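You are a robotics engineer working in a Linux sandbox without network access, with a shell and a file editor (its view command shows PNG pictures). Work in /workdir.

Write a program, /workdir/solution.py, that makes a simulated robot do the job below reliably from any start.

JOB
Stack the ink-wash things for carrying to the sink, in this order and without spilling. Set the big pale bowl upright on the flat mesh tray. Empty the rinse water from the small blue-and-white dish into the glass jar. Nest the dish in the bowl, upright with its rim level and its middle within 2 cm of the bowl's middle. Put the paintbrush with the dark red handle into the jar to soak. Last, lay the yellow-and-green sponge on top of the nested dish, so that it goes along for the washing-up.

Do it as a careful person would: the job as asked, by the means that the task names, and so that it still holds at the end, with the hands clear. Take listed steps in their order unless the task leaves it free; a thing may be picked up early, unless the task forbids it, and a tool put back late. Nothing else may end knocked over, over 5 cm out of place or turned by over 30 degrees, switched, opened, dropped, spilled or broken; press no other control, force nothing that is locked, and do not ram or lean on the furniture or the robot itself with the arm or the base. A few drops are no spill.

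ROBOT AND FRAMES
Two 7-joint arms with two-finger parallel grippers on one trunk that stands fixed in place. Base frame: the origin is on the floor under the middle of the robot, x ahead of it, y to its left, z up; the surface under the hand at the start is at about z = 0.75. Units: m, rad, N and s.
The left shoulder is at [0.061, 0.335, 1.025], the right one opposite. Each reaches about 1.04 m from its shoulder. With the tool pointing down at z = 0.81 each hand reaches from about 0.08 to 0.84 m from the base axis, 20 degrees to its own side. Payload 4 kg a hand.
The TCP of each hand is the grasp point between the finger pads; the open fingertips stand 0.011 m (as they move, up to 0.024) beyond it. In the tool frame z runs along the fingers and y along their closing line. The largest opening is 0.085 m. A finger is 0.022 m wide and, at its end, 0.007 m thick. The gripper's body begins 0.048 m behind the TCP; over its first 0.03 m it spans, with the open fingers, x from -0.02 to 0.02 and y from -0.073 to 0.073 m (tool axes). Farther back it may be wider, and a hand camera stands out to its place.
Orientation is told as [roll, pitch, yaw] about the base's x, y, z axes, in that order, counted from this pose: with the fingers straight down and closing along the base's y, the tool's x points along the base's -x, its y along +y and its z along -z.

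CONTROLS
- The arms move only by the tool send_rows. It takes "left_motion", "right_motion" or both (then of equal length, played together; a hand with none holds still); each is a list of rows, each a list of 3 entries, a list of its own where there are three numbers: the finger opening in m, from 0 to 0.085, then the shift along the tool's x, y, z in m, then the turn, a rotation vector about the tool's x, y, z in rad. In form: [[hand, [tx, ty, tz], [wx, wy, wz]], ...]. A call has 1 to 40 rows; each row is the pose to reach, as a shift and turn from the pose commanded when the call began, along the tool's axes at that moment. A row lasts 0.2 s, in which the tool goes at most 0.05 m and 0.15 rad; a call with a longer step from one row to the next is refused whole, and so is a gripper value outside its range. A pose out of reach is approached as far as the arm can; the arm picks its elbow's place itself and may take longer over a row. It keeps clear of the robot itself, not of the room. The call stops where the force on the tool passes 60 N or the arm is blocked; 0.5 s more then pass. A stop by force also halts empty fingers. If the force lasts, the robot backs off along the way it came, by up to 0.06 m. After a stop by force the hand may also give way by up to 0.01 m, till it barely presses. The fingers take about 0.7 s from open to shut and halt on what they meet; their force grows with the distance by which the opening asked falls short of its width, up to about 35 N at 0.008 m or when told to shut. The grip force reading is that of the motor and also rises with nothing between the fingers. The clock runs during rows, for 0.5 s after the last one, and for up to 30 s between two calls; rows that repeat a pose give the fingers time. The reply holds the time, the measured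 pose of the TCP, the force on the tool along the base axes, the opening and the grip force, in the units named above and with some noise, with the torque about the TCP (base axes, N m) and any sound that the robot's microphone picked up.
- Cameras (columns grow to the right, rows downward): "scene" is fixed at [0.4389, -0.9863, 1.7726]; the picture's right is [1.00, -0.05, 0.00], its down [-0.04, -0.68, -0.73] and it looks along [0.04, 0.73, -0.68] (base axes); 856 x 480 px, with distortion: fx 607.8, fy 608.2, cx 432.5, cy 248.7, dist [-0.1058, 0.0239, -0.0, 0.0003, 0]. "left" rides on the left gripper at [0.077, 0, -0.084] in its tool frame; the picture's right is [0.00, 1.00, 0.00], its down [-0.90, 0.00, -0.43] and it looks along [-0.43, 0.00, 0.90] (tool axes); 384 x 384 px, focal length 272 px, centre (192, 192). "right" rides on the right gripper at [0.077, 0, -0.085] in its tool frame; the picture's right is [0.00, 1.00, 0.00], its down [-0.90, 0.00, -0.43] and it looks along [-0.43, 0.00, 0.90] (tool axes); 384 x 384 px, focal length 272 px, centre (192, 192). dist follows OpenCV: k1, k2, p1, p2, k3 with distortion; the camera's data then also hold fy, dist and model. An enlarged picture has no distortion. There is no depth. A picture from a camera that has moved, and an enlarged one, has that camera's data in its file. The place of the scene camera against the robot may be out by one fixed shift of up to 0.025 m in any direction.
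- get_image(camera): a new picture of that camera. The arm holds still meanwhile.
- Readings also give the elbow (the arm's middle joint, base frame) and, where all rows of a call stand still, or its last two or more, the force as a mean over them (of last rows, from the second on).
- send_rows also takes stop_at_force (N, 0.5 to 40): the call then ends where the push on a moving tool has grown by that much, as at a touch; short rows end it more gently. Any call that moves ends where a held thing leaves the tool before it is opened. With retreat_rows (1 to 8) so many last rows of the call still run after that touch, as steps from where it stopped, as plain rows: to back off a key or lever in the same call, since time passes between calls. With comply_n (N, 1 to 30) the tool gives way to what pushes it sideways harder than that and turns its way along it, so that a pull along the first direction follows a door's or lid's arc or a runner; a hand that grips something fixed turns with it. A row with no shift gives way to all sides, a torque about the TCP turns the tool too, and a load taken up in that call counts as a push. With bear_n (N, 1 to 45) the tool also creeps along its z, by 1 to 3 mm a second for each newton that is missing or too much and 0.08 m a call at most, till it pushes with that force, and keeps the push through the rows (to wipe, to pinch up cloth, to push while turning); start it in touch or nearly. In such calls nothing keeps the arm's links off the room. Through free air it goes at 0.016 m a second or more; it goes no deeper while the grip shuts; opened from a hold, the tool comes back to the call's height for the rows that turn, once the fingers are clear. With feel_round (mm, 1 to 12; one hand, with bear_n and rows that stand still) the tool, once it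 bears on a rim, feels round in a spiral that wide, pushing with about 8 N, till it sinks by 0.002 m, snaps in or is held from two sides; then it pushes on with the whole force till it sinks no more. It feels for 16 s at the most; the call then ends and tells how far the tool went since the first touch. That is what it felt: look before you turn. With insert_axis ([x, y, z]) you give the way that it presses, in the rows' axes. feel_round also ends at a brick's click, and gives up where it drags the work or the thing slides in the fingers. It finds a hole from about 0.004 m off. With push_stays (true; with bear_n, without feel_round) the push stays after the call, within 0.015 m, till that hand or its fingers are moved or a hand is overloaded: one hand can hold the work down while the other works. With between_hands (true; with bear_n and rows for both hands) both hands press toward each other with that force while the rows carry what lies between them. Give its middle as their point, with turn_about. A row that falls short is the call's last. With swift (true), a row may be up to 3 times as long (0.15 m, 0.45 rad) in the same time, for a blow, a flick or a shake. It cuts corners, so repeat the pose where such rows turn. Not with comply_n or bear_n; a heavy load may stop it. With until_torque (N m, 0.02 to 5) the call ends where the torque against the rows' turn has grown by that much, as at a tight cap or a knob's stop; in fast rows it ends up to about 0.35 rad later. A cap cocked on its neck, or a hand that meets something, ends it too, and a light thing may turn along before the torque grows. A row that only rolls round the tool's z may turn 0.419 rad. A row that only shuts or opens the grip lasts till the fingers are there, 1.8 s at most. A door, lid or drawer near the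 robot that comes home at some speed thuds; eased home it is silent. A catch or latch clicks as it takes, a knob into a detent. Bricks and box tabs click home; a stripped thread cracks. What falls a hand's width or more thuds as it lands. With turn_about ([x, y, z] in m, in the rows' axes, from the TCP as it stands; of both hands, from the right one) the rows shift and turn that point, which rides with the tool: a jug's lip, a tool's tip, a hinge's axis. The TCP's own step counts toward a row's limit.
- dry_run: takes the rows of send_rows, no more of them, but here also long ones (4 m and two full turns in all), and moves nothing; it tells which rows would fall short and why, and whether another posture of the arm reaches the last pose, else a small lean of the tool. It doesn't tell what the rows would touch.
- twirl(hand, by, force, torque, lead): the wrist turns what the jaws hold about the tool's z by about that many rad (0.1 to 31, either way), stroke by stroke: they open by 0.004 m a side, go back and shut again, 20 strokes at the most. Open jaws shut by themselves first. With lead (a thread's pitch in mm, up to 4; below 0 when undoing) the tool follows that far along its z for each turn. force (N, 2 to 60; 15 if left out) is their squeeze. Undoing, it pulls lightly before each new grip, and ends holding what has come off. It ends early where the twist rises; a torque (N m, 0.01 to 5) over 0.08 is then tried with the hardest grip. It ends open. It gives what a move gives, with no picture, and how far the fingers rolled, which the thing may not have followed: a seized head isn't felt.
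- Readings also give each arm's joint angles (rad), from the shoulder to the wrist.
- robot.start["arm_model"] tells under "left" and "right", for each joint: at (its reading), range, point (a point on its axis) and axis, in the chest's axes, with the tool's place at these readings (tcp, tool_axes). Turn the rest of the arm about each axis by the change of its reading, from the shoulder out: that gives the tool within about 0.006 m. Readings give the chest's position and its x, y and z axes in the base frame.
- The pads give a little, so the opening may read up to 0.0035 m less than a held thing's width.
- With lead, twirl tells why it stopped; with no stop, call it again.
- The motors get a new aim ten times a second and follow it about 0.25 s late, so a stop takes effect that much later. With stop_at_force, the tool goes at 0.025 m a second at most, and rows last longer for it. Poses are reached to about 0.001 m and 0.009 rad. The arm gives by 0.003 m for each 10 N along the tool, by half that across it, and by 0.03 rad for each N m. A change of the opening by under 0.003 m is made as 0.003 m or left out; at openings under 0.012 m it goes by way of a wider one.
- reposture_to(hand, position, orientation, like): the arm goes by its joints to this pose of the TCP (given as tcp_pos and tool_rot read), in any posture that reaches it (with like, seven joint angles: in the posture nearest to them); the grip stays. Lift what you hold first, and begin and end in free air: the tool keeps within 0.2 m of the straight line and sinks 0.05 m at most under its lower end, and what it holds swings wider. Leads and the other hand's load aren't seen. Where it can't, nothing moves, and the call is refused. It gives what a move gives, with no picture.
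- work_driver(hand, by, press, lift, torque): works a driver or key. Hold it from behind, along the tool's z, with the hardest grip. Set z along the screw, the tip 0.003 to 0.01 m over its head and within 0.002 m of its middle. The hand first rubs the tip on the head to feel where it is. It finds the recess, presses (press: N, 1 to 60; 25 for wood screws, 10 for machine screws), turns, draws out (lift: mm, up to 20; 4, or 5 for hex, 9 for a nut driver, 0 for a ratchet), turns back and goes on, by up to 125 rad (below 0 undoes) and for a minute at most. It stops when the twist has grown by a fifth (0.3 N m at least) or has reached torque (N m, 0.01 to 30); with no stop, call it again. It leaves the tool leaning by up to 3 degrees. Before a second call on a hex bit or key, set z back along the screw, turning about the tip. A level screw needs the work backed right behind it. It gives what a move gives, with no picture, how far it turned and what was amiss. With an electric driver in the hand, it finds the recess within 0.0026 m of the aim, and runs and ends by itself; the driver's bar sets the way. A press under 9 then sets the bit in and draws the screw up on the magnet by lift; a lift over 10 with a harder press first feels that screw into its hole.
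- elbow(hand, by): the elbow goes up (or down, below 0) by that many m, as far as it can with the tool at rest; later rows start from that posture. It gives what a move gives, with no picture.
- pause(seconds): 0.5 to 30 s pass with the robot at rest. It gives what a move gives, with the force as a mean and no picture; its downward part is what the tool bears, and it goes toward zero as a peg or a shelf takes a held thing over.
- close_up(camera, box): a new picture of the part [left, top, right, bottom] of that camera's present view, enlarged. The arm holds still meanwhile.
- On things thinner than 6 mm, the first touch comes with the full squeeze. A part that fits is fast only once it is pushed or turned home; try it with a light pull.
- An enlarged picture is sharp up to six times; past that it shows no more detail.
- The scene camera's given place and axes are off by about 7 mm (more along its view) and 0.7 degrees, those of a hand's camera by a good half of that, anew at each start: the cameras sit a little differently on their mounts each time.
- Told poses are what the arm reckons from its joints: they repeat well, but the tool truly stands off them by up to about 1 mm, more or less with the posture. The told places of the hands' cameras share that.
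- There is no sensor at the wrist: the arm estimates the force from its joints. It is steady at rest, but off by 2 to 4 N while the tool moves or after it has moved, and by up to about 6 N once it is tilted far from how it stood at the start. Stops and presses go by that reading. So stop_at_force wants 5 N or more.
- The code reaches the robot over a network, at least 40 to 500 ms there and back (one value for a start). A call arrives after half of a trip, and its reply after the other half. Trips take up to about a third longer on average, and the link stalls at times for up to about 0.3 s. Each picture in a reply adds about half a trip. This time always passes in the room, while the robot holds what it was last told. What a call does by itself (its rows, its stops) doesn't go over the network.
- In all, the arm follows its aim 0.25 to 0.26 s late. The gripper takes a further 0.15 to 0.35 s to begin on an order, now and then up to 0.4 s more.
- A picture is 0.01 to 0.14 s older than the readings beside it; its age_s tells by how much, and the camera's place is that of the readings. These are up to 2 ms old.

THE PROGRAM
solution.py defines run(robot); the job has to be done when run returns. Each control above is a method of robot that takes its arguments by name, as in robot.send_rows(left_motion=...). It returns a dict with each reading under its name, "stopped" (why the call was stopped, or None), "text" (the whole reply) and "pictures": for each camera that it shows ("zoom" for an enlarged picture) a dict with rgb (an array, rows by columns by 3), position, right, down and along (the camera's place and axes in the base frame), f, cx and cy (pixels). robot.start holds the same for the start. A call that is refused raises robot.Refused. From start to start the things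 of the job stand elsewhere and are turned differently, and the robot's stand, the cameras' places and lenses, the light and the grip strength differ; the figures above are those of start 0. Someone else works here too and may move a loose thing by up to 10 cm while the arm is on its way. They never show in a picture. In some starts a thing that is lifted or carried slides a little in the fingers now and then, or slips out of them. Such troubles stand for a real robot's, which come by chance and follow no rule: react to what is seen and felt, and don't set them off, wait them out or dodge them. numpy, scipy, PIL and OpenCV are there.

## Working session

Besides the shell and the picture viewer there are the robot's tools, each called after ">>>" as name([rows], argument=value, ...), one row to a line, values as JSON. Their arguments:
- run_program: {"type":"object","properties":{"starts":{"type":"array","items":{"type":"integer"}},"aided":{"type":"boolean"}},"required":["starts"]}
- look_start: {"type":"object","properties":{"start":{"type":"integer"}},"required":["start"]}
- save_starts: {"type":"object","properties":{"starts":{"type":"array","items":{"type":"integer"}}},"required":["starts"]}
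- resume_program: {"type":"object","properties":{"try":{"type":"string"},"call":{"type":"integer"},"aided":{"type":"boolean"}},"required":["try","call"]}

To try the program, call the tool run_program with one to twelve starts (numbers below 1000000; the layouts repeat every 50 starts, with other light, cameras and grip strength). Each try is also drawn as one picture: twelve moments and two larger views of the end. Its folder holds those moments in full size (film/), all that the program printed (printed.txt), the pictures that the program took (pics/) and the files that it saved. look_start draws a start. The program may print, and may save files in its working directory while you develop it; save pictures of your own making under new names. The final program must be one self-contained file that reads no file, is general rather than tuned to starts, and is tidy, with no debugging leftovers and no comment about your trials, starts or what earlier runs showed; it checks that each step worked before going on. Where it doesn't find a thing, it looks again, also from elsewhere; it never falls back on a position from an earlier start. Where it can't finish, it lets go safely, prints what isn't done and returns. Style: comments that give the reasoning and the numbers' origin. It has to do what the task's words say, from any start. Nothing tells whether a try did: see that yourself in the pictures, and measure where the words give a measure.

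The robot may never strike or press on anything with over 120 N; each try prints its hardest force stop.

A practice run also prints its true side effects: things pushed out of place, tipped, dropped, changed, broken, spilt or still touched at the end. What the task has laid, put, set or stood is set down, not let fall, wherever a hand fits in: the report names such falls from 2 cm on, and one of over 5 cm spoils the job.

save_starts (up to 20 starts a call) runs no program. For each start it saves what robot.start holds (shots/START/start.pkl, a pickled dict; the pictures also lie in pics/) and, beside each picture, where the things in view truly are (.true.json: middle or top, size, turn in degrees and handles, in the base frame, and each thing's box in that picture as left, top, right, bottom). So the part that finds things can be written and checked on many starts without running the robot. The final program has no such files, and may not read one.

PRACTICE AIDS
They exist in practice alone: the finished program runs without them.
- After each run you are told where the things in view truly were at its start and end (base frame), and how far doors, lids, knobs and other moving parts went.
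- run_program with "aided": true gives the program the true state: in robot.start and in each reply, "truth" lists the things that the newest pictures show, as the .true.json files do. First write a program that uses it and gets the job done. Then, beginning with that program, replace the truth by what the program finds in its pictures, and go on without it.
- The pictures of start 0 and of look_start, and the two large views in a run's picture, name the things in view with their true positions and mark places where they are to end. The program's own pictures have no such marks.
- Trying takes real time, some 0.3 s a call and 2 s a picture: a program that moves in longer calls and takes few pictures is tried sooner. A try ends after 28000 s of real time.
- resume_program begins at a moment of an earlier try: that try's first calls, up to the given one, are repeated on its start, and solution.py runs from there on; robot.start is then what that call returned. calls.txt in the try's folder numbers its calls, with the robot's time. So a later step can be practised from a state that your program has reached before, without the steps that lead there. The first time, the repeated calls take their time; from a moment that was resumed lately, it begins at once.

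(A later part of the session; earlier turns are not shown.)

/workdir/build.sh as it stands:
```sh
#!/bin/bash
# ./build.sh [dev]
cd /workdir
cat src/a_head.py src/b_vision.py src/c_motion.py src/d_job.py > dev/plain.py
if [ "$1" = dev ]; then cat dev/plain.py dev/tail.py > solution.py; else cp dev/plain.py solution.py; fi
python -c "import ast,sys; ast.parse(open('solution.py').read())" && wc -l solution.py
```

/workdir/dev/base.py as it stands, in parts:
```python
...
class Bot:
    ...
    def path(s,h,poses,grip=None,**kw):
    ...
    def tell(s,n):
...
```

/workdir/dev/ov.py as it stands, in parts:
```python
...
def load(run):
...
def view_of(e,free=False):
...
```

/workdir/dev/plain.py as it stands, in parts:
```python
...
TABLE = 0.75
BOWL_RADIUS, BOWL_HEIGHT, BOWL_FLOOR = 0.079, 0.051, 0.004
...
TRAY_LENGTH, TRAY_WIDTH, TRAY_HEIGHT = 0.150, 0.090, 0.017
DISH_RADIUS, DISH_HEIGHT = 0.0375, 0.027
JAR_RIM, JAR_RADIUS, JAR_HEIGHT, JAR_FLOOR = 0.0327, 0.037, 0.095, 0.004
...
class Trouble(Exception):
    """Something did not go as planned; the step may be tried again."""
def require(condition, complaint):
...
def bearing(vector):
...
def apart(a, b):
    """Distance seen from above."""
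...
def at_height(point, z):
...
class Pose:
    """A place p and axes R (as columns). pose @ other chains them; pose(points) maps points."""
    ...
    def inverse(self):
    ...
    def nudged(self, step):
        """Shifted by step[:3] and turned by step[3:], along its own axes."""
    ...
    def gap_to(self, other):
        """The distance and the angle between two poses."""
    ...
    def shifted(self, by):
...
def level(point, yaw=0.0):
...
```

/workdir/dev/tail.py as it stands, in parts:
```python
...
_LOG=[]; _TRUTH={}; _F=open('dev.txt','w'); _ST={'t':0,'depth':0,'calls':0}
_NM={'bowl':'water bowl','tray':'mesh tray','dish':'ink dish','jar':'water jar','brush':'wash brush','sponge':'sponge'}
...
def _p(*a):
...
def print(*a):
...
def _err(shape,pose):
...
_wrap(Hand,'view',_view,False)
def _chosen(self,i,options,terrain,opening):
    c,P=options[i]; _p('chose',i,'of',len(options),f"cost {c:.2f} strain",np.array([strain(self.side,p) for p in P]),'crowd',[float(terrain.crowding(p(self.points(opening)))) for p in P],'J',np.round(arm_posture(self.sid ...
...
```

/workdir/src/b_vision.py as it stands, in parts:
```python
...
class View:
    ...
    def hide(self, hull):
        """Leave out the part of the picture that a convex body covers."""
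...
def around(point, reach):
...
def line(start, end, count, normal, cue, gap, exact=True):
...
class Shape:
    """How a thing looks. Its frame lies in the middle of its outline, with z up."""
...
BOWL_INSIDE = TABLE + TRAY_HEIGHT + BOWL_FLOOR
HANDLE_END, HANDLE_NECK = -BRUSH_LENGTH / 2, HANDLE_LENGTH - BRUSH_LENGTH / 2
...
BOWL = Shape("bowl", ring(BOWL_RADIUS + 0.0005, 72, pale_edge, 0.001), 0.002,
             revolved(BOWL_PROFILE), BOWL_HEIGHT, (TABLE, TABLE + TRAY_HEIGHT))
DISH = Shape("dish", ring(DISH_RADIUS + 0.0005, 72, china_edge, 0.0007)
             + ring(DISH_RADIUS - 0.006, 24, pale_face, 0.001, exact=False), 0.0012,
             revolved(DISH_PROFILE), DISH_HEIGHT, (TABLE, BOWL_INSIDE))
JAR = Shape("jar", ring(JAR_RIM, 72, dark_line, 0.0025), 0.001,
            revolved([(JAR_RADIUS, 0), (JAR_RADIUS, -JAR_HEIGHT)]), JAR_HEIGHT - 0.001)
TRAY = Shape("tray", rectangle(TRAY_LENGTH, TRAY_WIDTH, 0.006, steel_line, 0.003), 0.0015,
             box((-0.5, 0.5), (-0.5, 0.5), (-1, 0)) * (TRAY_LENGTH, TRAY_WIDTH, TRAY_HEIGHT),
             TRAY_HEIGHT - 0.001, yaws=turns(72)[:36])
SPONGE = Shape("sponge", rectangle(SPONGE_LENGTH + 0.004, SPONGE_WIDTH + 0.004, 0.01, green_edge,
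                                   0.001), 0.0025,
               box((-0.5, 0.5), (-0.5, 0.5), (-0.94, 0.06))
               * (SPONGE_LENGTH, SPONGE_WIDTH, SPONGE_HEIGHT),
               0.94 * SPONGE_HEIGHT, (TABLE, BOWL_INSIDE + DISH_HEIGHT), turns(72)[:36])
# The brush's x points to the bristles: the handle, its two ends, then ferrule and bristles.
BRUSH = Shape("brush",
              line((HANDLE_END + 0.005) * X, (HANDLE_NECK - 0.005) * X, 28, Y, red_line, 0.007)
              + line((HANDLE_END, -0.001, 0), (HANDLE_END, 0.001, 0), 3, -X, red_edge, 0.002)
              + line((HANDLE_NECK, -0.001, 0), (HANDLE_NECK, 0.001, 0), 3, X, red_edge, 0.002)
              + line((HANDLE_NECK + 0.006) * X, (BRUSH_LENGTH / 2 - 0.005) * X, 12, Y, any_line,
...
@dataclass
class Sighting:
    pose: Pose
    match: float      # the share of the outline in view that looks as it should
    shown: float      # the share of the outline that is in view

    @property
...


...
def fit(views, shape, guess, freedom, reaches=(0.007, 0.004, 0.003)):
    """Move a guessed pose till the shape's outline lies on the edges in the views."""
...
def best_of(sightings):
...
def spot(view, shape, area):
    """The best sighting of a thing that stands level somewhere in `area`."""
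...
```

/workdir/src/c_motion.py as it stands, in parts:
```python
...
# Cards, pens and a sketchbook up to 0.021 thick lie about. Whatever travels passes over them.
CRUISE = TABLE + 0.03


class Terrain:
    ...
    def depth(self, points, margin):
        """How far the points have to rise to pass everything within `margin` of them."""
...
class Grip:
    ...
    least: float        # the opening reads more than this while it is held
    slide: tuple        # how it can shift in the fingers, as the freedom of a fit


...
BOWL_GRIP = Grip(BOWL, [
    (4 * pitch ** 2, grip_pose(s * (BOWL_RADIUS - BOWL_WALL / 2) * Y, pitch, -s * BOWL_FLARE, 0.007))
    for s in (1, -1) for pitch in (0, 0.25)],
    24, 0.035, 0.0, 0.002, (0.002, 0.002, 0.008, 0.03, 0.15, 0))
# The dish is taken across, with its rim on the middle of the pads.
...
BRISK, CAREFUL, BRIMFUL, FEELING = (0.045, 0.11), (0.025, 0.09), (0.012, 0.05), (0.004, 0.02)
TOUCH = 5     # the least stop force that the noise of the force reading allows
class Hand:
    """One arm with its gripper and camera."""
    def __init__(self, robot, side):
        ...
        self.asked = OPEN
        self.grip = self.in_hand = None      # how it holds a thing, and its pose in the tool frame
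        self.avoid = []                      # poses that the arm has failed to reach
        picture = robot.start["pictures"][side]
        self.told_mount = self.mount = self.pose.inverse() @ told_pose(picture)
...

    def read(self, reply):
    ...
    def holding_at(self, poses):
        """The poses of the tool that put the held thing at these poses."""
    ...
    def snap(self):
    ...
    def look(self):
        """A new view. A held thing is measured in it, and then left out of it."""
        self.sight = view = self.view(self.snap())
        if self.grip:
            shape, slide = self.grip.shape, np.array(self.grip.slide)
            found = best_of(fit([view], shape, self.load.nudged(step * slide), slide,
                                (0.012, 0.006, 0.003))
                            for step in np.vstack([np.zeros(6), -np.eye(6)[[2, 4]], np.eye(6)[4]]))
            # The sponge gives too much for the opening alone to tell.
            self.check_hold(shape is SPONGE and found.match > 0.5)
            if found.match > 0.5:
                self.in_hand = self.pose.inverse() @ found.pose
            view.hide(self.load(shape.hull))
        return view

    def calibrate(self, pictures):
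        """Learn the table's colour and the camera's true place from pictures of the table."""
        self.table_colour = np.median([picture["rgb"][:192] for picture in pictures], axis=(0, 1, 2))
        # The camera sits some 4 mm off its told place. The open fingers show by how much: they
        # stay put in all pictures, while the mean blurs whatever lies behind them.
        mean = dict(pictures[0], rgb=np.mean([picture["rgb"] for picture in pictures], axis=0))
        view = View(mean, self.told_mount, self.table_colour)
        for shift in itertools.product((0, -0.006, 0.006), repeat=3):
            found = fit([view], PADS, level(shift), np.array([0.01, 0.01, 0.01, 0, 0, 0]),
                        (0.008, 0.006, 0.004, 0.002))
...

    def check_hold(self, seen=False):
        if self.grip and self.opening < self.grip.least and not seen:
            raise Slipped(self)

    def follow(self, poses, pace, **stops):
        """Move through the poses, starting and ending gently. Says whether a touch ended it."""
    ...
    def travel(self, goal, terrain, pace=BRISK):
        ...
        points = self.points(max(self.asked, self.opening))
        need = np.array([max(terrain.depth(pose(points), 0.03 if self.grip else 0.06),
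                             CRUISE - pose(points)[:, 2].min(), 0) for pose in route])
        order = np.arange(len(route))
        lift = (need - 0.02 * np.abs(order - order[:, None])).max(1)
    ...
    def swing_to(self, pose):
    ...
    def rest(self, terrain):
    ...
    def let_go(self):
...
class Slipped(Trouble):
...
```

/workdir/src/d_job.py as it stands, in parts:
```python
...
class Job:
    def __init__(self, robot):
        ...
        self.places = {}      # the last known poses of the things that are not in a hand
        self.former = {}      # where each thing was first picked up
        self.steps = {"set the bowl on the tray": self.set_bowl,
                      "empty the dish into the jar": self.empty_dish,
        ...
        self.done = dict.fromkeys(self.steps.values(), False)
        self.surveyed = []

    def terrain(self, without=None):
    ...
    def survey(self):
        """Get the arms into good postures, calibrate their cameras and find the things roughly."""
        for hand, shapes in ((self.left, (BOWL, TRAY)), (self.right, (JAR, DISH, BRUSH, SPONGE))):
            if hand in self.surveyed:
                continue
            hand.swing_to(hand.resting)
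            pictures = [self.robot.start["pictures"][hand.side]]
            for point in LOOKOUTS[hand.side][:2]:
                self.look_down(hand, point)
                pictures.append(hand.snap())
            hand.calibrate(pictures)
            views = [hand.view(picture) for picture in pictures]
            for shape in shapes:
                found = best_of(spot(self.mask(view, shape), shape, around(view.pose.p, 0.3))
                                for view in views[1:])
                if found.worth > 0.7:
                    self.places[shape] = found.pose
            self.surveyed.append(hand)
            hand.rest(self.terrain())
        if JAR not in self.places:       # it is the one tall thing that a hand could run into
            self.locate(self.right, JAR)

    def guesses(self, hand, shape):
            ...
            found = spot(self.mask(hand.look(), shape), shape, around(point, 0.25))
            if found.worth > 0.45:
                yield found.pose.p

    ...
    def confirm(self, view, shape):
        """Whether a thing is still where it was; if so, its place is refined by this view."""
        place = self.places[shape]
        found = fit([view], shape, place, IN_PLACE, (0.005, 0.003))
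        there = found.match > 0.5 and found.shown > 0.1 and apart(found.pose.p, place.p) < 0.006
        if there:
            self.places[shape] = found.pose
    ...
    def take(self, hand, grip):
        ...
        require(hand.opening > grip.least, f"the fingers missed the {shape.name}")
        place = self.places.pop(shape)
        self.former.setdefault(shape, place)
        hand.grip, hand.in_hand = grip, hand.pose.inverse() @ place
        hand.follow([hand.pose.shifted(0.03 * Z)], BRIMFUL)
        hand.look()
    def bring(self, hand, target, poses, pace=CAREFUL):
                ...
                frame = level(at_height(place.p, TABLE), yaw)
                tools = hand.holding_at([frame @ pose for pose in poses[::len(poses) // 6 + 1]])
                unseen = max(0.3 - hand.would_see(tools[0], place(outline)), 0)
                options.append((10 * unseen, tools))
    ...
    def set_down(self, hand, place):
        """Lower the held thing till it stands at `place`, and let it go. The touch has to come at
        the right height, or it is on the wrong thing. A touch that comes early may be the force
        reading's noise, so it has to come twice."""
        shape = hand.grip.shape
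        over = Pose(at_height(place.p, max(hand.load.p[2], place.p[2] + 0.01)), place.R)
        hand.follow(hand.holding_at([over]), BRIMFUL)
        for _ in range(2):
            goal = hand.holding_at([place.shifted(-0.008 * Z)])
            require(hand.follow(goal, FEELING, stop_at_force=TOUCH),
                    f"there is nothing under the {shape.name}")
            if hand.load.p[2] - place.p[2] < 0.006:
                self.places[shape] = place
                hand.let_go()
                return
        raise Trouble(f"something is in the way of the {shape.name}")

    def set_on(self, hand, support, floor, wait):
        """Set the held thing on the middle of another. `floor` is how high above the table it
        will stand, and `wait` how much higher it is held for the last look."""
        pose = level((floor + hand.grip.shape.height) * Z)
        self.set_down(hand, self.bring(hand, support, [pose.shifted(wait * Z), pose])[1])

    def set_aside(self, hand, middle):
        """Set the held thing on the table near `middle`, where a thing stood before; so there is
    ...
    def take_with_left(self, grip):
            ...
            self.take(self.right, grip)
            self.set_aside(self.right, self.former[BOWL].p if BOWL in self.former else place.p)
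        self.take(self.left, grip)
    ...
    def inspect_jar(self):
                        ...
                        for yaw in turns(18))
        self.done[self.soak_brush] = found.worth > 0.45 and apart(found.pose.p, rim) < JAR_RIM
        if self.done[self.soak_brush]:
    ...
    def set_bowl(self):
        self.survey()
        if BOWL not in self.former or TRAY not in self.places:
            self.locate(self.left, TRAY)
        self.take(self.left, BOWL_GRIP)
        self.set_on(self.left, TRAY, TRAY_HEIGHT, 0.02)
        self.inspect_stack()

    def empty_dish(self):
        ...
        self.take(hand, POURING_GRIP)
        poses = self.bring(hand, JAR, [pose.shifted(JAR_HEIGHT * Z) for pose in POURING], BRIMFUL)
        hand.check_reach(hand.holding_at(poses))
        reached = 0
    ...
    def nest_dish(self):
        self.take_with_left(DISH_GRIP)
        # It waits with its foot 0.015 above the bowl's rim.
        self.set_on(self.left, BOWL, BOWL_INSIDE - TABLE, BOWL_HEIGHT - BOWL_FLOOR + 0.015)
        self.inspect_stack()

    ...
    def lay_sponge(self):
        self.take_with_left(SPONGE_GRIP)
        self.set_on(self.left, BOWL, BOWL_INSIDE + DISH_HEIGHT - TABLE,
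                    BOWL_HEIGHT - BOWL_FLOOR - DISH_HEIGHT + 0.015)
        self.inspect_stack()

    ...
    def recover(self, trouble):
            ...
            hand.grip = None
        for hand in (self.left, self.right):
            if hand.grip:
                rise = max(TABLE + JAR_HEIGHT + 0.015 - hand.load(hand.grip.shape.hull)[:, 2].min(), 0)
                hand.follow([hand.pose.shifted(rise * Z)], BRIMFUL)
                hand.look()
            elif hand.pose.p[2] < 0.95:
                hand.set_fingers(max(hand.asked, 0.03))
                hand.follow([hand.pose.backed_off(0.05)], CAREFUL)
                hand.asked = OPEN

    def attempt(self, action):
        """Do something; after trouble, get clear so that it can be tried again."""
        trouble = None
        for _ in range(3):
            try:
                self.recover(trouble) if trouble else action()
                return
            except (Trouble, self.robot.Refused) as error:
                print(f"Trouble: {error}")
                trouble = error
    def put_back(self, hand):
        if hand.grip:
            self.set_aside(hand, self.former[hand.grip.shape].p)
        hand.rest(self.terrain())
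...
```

View /workdir/dev/m1.png

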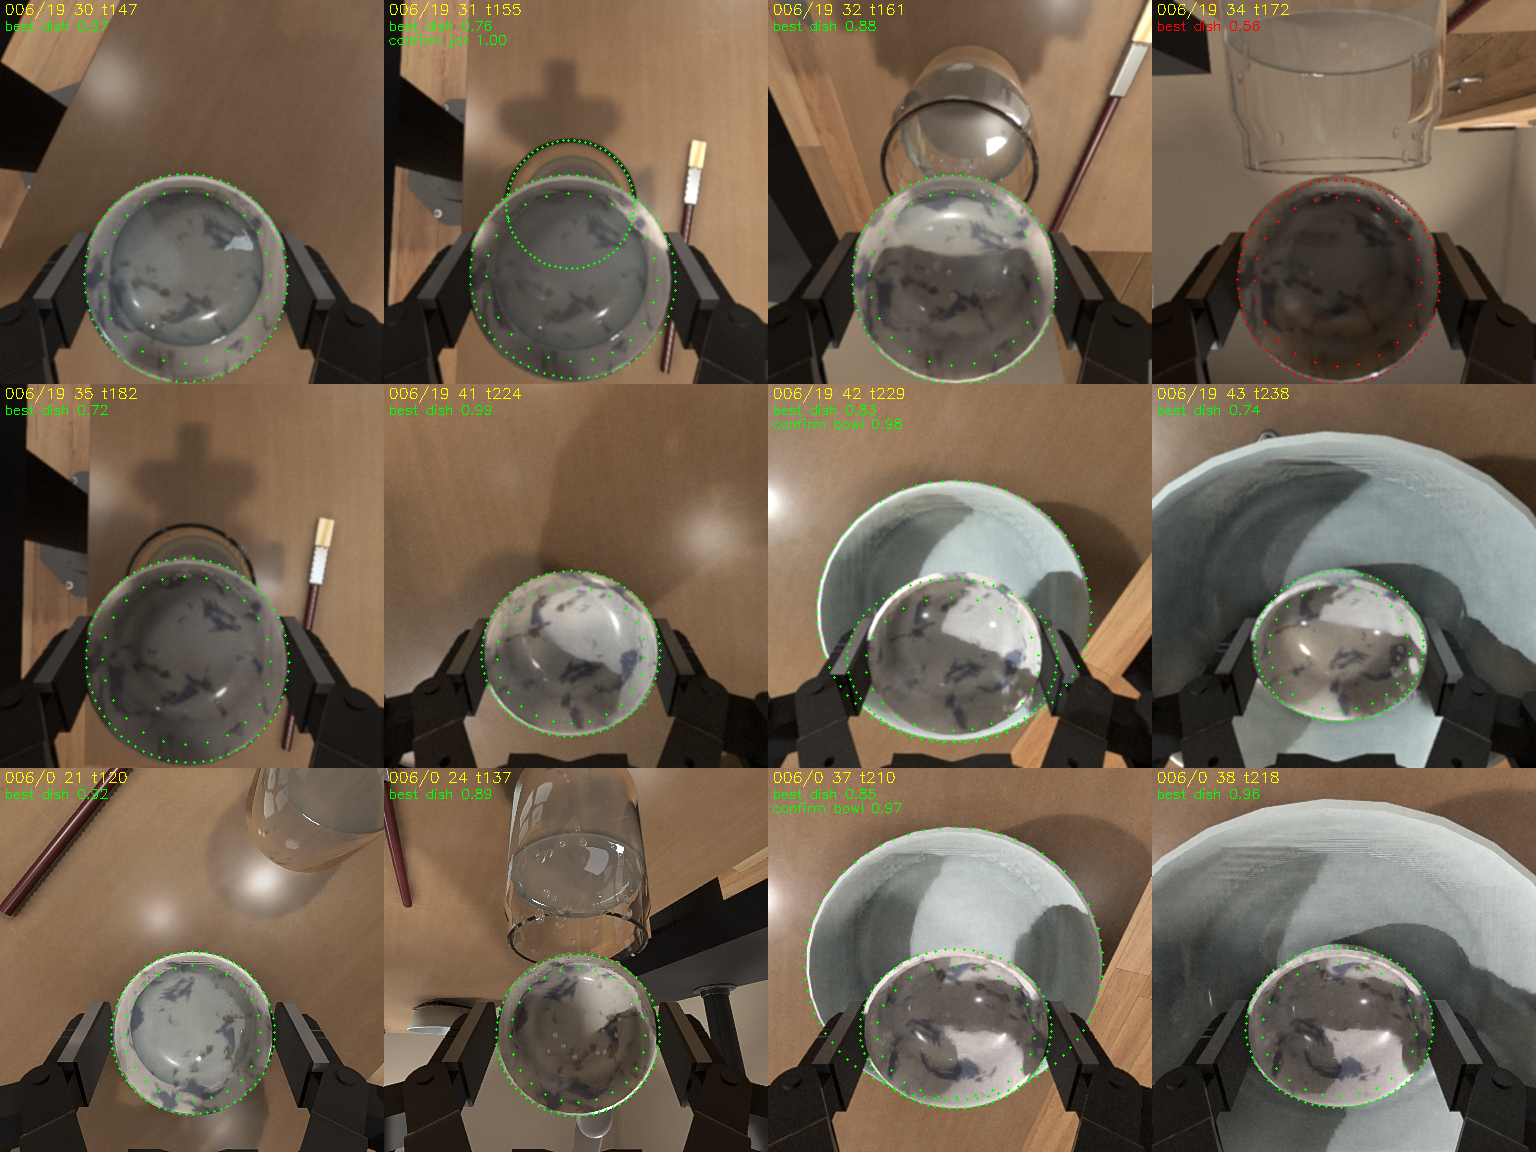

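```bash
cd /workdir && python - <<'EOF'
import sys; sys.path.insert(0,'dev')
from ov import *
L=load('006_start0')
for i in (20,21,24,46,55): 
    for k,v in L[i]['truth'].items():
        if v['at']>=i-1 and k in('ink dish','wash brush','sponge'): print(i,v)
EOF
python dev/ov.py 3 1.3 006_start19 48 49 50 47 -50 -48
```

```text
20 {'name': 'ink dish', 'centre': [0.424, -0.107, 0.763], 'size': [0.076, 0.074, 0.027], 'yaw': 48.0, 'tilt': 0, 'foot_top_z': [0.75, 0.777], 'at': 20}
20 {'name': 'wash brush', 'centre': [0.558, -0.168, 0.754], 'size': [0.19, 0.012, 0.008], 'yaw': -83.0, 'tilt': 0, 'foot_top_z': [0.75, 0.758], 'at': 20}
20 {'name': 'sponge', 'centre': [0.75, -0.266, 0.766], 'corners': [[0.804, -0.267, 0.767], [0.73, -0.216, 0.753], [0.696, -0.266, 0.767], [0.77, -0.316, 0.779]], 'top_z': 0.782, 'at': 20}
21 {'name': 'ink dish', 'centre': [0.423, -0.108, 0.776], 'size': [0.076, 0.074, 0.027], 'yaw': 49.0, 'tilt': 2, 'foot_top_z': [0.761, 0.791], 'at': 21}
21 {'name': 'wash brush', 'centre': [0.558, -0.168, 0.754], 'size': [0.19, 0.012, 0.008], 'yaw': -83.0, 'tilt': 0, 'foot_top_z': [0.75, 0.758], 'at': 21}
21 {'name': 'sponge', 'centre': [0.75, -0.266, 0.766], 'corners': [[0.804, -0.267, 0.767], [0.73, -0.216, 0.753], [0.696, -0.266, 0.767], [0.77, -0.316, 0.779]], 'top_z': 0.782, 'at': 21}
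24 {'name': 'ink dish', 'centre': [0.452, -0.227, 0.882], 'size': [0.076, 0.074, 0.027], 'yaw': 34.0, 'tilt': 70, 'foot_top_z': [0.841, 0.923], 'at': 24}
24 {'name': 'wash brush', 'centre': [0.558, -0.168, 0.754], 'size': [0.19, 0.012, 0.008], 'yaw': -83.0, 'tilt': 0, 'foot_top_z': [0.75, 0.758], 'at': 24}
24 {'name': 'sponge', 'centre': [0.75, -0.266, 0.766], 'corners': [[0.804, -0.267, 0.767], [0.73, -0.216, 0.753], [0.696, -0.266, 0.767], [0.77, -0.316, 0.779]], 'top_z': 0.782, 'at': 24}
46 {'name': 'ink dish', 'centre': [0.442, 0.409, 0.784], 'size': [0.076, 0.074, 0.027], 'yaw': 124.0, 'tilt': 0, 'foot_top_z': [0.771, 0.797], 'at': 46}
46 {'name': 'wash brush', 'centre': [0.558, -0.168, 0.783], 'size': [0.19, 0.012, 0.008], 'yaw': -84.0, 'tilt': 8, 'foot_top_z': [0.778, 0.788], 'at': 46}
46 {'name': 'sponge', 'centre': [0.75, -0.266, 0.766], 'corners': [[0.804, -0.267, 0.767], [0.73, -0.216, 0.753], [0.696, -0.266, 0.767], [0.77, -0.316, 0.779]], 'top_z': 0.782, 'at': 46}
55 {'name': 'ink dish', 'centre': [0.442, 0.409, 0.784], 'size': [0.076, 0.074, 0.027], 'yaw': 124.0, 'tilt': 0, 'foot_top_z': [0.771, 0.797], 'at': 55}
55 {'name': 'wash brush', 'centre': [0.473, -0.227, 0.836], 'size': [0.19, 0.012, 0.008], 'yaw': -120.0, 'tilt': 57, 'foot_top_z': [0.754, 0.918], 'at': 55}
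55 {'name': 'sponge', 'centre': [0.751, -0.266, 0.791], 'corners': [[0.804, -0.266, 0.778], [0.732, -0.216, 0.778], [0.697, -0.267, 0.778], [0.769, -0.317, 0.779]], 'top_z': 0.808, 'at': 55}
```

View /workdir/dev/m1.png

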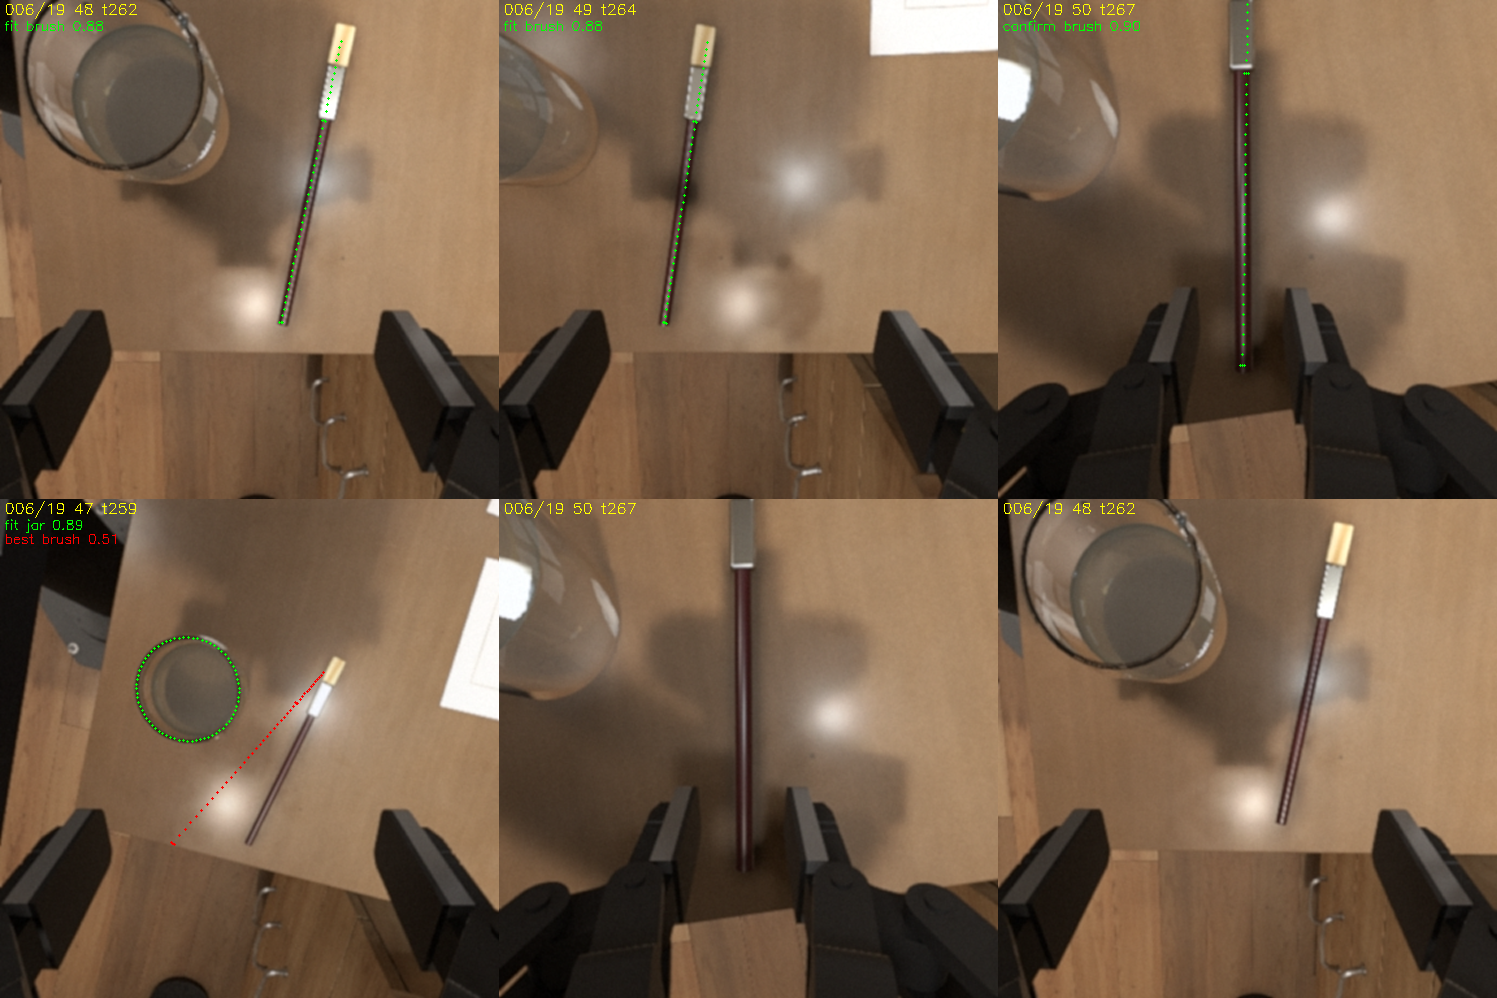

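```bash
cd /workdir && cat > dev/ed.py <<'EOF'
def sub(path,*pairs):
    path='/workdir/src/'+path if not path.startswith('/') else path
    s=open(path).read()
    for a,b in zip(pairs[::2],pairs[1::2]):
        assert s.count(a)==1,(s.count(a),a)
        s=s.replace(a,b)
    open(path,'w').write(s)
EOF
python - <<'EOF'
import sys; sys.path.insert(0,'dev')
from ed import sub
sub('b_vision.py',
'''# The brush's x points to the bristles: the handle, its two ends, then ferrule and bristles.
BRUSH = Shape("brush",
              line((HANDLE_END + 0.005) * X, (HANDLE_NECK - 0.005) * X, 28, Y, red_line, 0.007)
              + line((HANDLE_END, -0.001, 0), (HANDLE_END, 0.001, 0), 3, -X, red_edge, 0.002)
''','''# The brush's x points to the bristles. Its handle has a gleam down the middle, so it is measured
# by its sides and ends. Ferrule and bristles only tell which way round it lies.
BRUSH = Shape("brush",
              line((HANDLE_END + 0.005) * X, (HANDLE_NECK - 0.005) * X, 20, Y, red_line, 0.007,
                   exact=False)
              + [stretch for s in (1, -1) for stretch in
                 line((HANDLE_END + 0.008, s * 0.003, 0), (HANDLE_NECK - 0.008, s * 0.004, 0), 10,
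                      s * Y, red_edge, 0.0015)]
              + line((HANDLE_END, -0.001, 0), (HANDLE_END, 0.001, 0), 3, -X, red_edge, 0.002)
''',
'''class Sighting:
    pose: Pose
    match: float      # the share of the outline in view that looks as it should
    shown: float      # the share of the outline that is in view
''','''class Sighting:
    pose: Pose
    match: float      # the share of the outline in view that looks as it should
    shown: float      # the share of the outline that is in view
''')
sub('c_motion.py',
'''CRUISE = TABLE + 0.03
''','''CRUISE = TABLE + 0.03
SAG = 0.02      # how far a load can slide down before it leaves the pads
''',
'''    slide: tuple        # how it can shift in the fingers, as the freedom of a fit
''','''    slide: tuple = ()   # how it can shift in the fingers, if the camera sees enough to tell
''',
'''    24, 0.035, 0.0, 0.002, (0.002, 0.002, 0.008, 0.03, 0.15, 0))''','''    24, 0.035, 0.0, 0.002)''',
'''        self.grip = self.in_hand = None      # how it holds a thing, and its pose in the tool frame
''','''        self.grip = self.in_hand = None      # how it holds a thing, and its pose in the tool frame
        self.source = None                   # where it picked that thing up
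''',
'''        if self.grip:
            shape, slide = self.grip.shape, np.array(self.grip.slide)
            found = best_of(fit([view], shape, self.load.nudged(step * slide), slide,
                                (0.012, 0.006, 0.003))
                            for step in np.vstack([np.zeros(6), -np.eye(6)[[2, 4]], np.eye(6)[4]]))
            # The sponge gives too much for the opening alone to tell.
            self.check_hold(shape is SPONGE and found.match > 0.5)
            if found.match > 0.5:
                self.in_hand = self.pose.inverse() @ found.pose
            view.hide(self.load(shape.hull))
        return view
''','''        if self.grip:
            seen = self.grip.slide and self.measure_load(view)
            # The sponge gives too much for the opening alone to tell.
            if self.opening < self.grip.least and not (seen and self.grip.shape is SPONGE):
                raise Slipped(self)
            view.hide(self.load(self.grip.shape.hull))
        return view

    def measure_load(self, view):
        """Note how the held thing sits in the fingers; says whether it was seen. It has most
        likely stayed as it was, so any other pose has to fit the better the more it differs."""
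        shape, slide, was = self.grip.shape, np.array(self.grip.slide), self.load
        guesses = [was.shifted(-drop * Z).nudged(tilt * np.eye(6)[4])
                   for drop in (0, 0.01, SAG) for tilt in (0, -0.25, 0.25)]
        sightings = [fit([view], shape, guess, slide, (0.005, 0.003)) for guess in guesses]
        found = max(sightings, key=lambda sighting: sighting.worth - (
            was.gap_to(sighting.pose) @ (6, 0.4) + 15 * max(sighting.pose.p[2] - was.p[2], 0)))
        if found.match > 0.5:
            self.in_hand = self.pose.inverse() @ found.pose
        return found.match > 0.5
''',
'''    def check_hold(self, seen=False):
        if self.grip and self.opening < self.grip.least and not seen:
            raise Slipped(self)

''','',
'''        need = np.array([max(terrain.depth(pose(points), 0.03 if self.grip else 0.06),
                             CRUISE - pose(points)[:, 2].min(), 0) for pose in route])
''','''        margin, sag = (0.03, SAG / 2) if self.grip else (0.06, 0)
        need = np.array([max(terrain.depth(pose(points), margin) + sag,
                             CRUISE - pose(points)[:, 2].min(), 0) for pose in route])
''')
sub('d_job.py',
'''        self.former = {}      # where each thing was first picked up
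''','''        self.relay = None     # where the bowl stood: there the right hand puts things for the left
''',
'''        self.surveyed = []
''','''        self.views = {}       # each hand's first views of the table
''',
'''        for hand, shapes in ((self.left, (BOWL, TRAY)), (self.right, (JAR, DISH, BRUSH, SPONGE))):
            if hand in self.surveyed:
                continue
            hand.swing_to(hand.resting)
            pictures = [self.robot.start["pictures"][hand.side]]
            for point in LOOKOUTS[hand.side][:2]:
                self.look_down(hand, point)
                pictures.append(hand.snap())
            hand.calibrate(pictures)
            views = [hand.view(picture) for picture in pictures]
            for shape in shapes:
                found = best_of(spot(self.mask(view, shape), shape, around(view.pose.p, 0.3))
                                for view in views[1:])
                if found.worth > 0.7:
                    self.places[shape] = found.pose
            self.surveyed.append(hand)
            hand.rest(self.terrain())
        if JAR not in self.places:       # it is the one tall thing that a hand could run into
''','''        for hand in (self.left, self.right):
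            if hand.side not in self.views:
                hand.swing_to(hand.resting)
                pictures = [self.robot.start["pictures"][hand.side]]
                for point in LOOKOUTS[hand.side][:2]:
                    self.look_down(hand, point)
                    pictures.append(hand.snap())
                hand.calibrate(pictures)
                self.views[hand.side] = [hand.view(picture) for picture in pictures][1:]
                hand.rest(self.terrain())
        left, right = self.views["left"], self.views["right"]
        for shape, views in ((JAR, right), (DISH, right + left[:1]), (BRUSH, right),
                             (SPONGE, right), (BOWL, left), (TRAY, left)):
            found = best_of(spot(self.mask(view, shape), shape, around(view.pose.p, 0.3))
                            for view in views)
            if found.worth > 0.65:
                self.places[shape] = found.pose
        if JAR not in self.places:       # it is the one tall thing that a hand could run into
''',
'''            if found.worth > 0.45:
                yield found.pose.p''','''            if found.worth > 0.55:
                yield found.pose.p''',
'''        place = self.places[shape]
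        ways = [''','''        place = self.places[shape]
        if place.p[2] < TABLE + shape.height + 0.008:      # the table is a better gauge than sight
            place = level(at_height(place.p, TABLE + shape.height), bearing(place.R[:, 0]))
        ways = [''',
'''        place = self.places.pop(shape)
        self.former.setdefault(shape, place)
        hand.grip, hand.in_hand = grip, hand.pose.inverse() @ place
''','''        hand.grip, hand.source = grip, self.places.pop(shape)
        hand.in_hand = hand.pose.inverse() @ hand.source
''',
'''        """Lower the held thing till it stands at `place`, and let it go. The touch has to come at
        the right height, or it is on the wrong thing. A touch that comes early may be the force
        reading's noise, so it has to come twice."""
        shape = hand.grip.shape
        over = Pose(at_height(place.p, max(hand.load.p[2], place.p[2] + 0.01)), place.R)
        hand.follow(hand.holding_at([over]), BRIMFUL)
        for _ in range(2):
            goal = hand.holding_at([place.shifted(-0.008 * Z)])
            require(hand.follow(goal, FEELING, stop_at_force=TOUCH),
                    f"there is nothing under the {shape.name}")
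            if hand.load.p[2] - place.p[2] < 0.006:
                self.places[shape] = place
                hand.let_go()
                return
        raise Trouble(f"something is in the way of the {shape.name}")

    def set_on(self, hand, support, floor, wait):
        """Set the held thing on the middle of another. `floor` is how high above the table it
        will stand, and `wait` how much higher it is held for the last look."""
        pose = level((floor + hand.grip.shape.height) * Z)
        self.set_down(hand, self.bring(hand, support, [pose.shifted(wait * Z), pose])[1])
''','''        """Lower the held thing till it stands at `place`, and let it go. The touch has to come at
        the right height, or it is on the wrong thing. A touch that comes early may be the force
        reading's noise, so it has to come twice. The sponge is too soft to be felt."""
        shape = hand.grip.shape
        over = Pose(at_height(place.p, max(hand.load.p[2], place.p[2] + 0.01)), place.R)
        hand.follow(hand.holding_at([over]), BRIMFUL)
        for attempt in range(2):
            goal = hand.holding_at([place.shifted((-0.002 if shape is SPONGE else -0.012) * Z)])
            touched = hand.follow(goal, FEELING, stop_at_force=TOUCH)
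            require(touched or shape is SPONGE, f"there is nothing under the {shape.name}")
            early = SAG if attempt and not hand.grip.slide else 0       # by a slide that isn't seen
            if hand.load.p[2] - place.p[2] < 0.006 + early:
                self.places[shape] = place
                hand.let_go()
                return
        raise Trouble(f"something is in the way of the {shape.name}")

    def set_on(self, hand, support, floor):
        """Set the held thing on the middle of another, with its foot at the height `floor`."""
        poses = [level((z - TABLE + hand.grip.shape.height) * Z)
                 for z in (self.places[support].p[2] + SAG + 0.005, floor)]
        self.set_down(hand, self.bring(hand, support, poses)[1])
''',
'''self.former[BOWL].p if BOWL in self.former else place.p)''','''self.relay)''',
'''found.worth > 0.45 and apart(found.pose.p, rim) < JAR_RIM''','''found.worth > 0.55 and apart(found.pose.p, rim) < JAR_RIM''',
'''        self.survey()
        if BOWL not in self.former or TRAY not in self.places:
            self.locate(self.left, TRAY)
        self.take(self.left, BOWL_GRIP)
        self.set_on(self.left, TRAY, TRAY_HEIGHT, 0.02)
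''','''        if self.relay is None:
            self.survey()
            self.locate(self.left, TRAY)
            self.take(self.left, BOWL_GRIP)
            self.relay = self.left.source.p
        self.take(self.left, BOWL_GRIP)
        self.set_on(self.left, TRAY, TABLE + TRAY_HEIGHT)
''',
'''        poses = self.bring(hand, JAR, [pose.shifted(JAR_HEIGHT * Z) for pose in POURING], BRIMFUL)
''','''        poses = [pose.shifted(JAR_HEIGHT * Z) for pose in [POURING[0].shifted(SAG * Z)] + POURING]
        poses = self.bring(hand, JAR, poses, BRIMFUL)[1:]
''',
'''        # It waits with its foot 0.015 above the bowl's rim.
        self.set_on(self.left, BOWL, BOWL_INSIDE - TABLE, BOWL_HEIGHT - BOWL_FLOOR + 0.015)
''','''        self.set_on(self.left, BOWL, BOWL_INSIDE)
''',
'''        self.set_on(self.left, BOWL, BOWL_INSIDE + DISH_HEIGHT - TABLE,
                    BOWL_HEIGHT - BOWL_FLOOR - DISH_HEIGHT + 0.015)
''','''        self.set_on(self.left, BOWL, BOWL_INSIDE + DISH_HEIGHT)
''',
'''self.former[hand.grip.shape].p)''','''hand.source.p)''',
'''                tools = hand.holding_at([frame @ pose for pose in poses[::len(poses) // 6 + 1]])
''','''                tools = hand.holding_at([frame @ pose for pose in poses])
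''')
sub('/workdir/dev/tail.py',
'''def _chosen(''','''def _ml(self,seen,view):
    t=_TRUTH.get(_NM[self.grip.shape.name]); L=self.load
    d=self.pose.inverse()(np.array(t['centre'])) if t else ''
    _p(f"#{len(_LOG)-1} load",self.grip.shape.name,'seen' if seen else 'NOT SEEN',L.p,f"tilt {np.degrees(L.tilt):.1f}",_err(self.grip.shape,L),'true in tool',d)
    _LOG[-1]['fits'].append(('load',self.grip.shape.name,float(seen),L.p,L.R)); _LOG[-1]['was']=self._was
_ml0=Hand.measure_load
def _ml1(self,view):
    self._was=(self.grip.shape.name,self.load.p,self.load.R); r=_ml0(self,view); _ml(self,r,view); return r
Hand.measure_load=_ml1
def _chosen(''')
EOF
./build.sh dev; python - <<'EOF'
import sys,time; sys.path.insert(0,'/workdir/dev')
from ov import *
import plain as S
np.set_printoptions(precision=4,suppress=True)
for run,idx in (('006_start19',(48,49)),('006_start19',(53,54)),('006_start0',(43,44))):
    L=load(run); vs=[view_of(L[i]) for i in idx]; c=np.array(L[idx[0]]['truth']['wash brush']['centre'])
    t=time.time(); f=S.spot(vs[0],S.BRUSH,S.around(c,.12)); print(f.match,f.pose.p-c,time.time()-t)
    f=S.fit(vs,S.BRUSH,f.pose,S.TWO_VIEWS,(0.012,.007,.004,.003)); print('  ',f.match,f.pose.p-c,f.pose.tilt)
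    for i in (4,5):
        f=S.spot(view_of(L[i]),S.BRUSH,S.around(view_of(L[i]).pose.p,.3)); print('   far',f.match,f.shown,f.pose.p-c)
EOF
```

```text
1390 solution.py
0.8232183127567686 [ 0.0004 -0.0018 -0.0013] 0.507594108581543
   0.8591378310631061 [ 0.0001 -0.0017 -0.0002] 0.022384144873306495
   far 0.5782183285417228 1.0 [ 0.0006 -0.0037 -0.0005]
   far 0.7723373413085938 0.7758620689655172 [ 0.0021 -0.0038  0.0009]
0.859093896273909 [ 0.0002 -0.0018 -0.0012] 0.4294087886810303
   0.8845292453108162 [ 0.0001 -0.0018 -0.0006] 0.03601542994615111
   far 0.5782183285417228 1.0 [ 0.0006 -0.0037 -0.0005]
   far 0.7723373413085938 0.7758620689655172 [ 0.0021 -0.0038  0.0009]
0.9893279240049165 [-0.0008  0.      0.0008] 0.37943339347839355
   0.9881530630177465 [-0.0005  0.0002  0.0023] 0.025066997124140015
   far 0.977758999528556 1.0 [ 0.0025  0.0029 -0.002 ]
   far 0.9611042285787648 1.0 [ 0.      0.0034 -0.0037]
```

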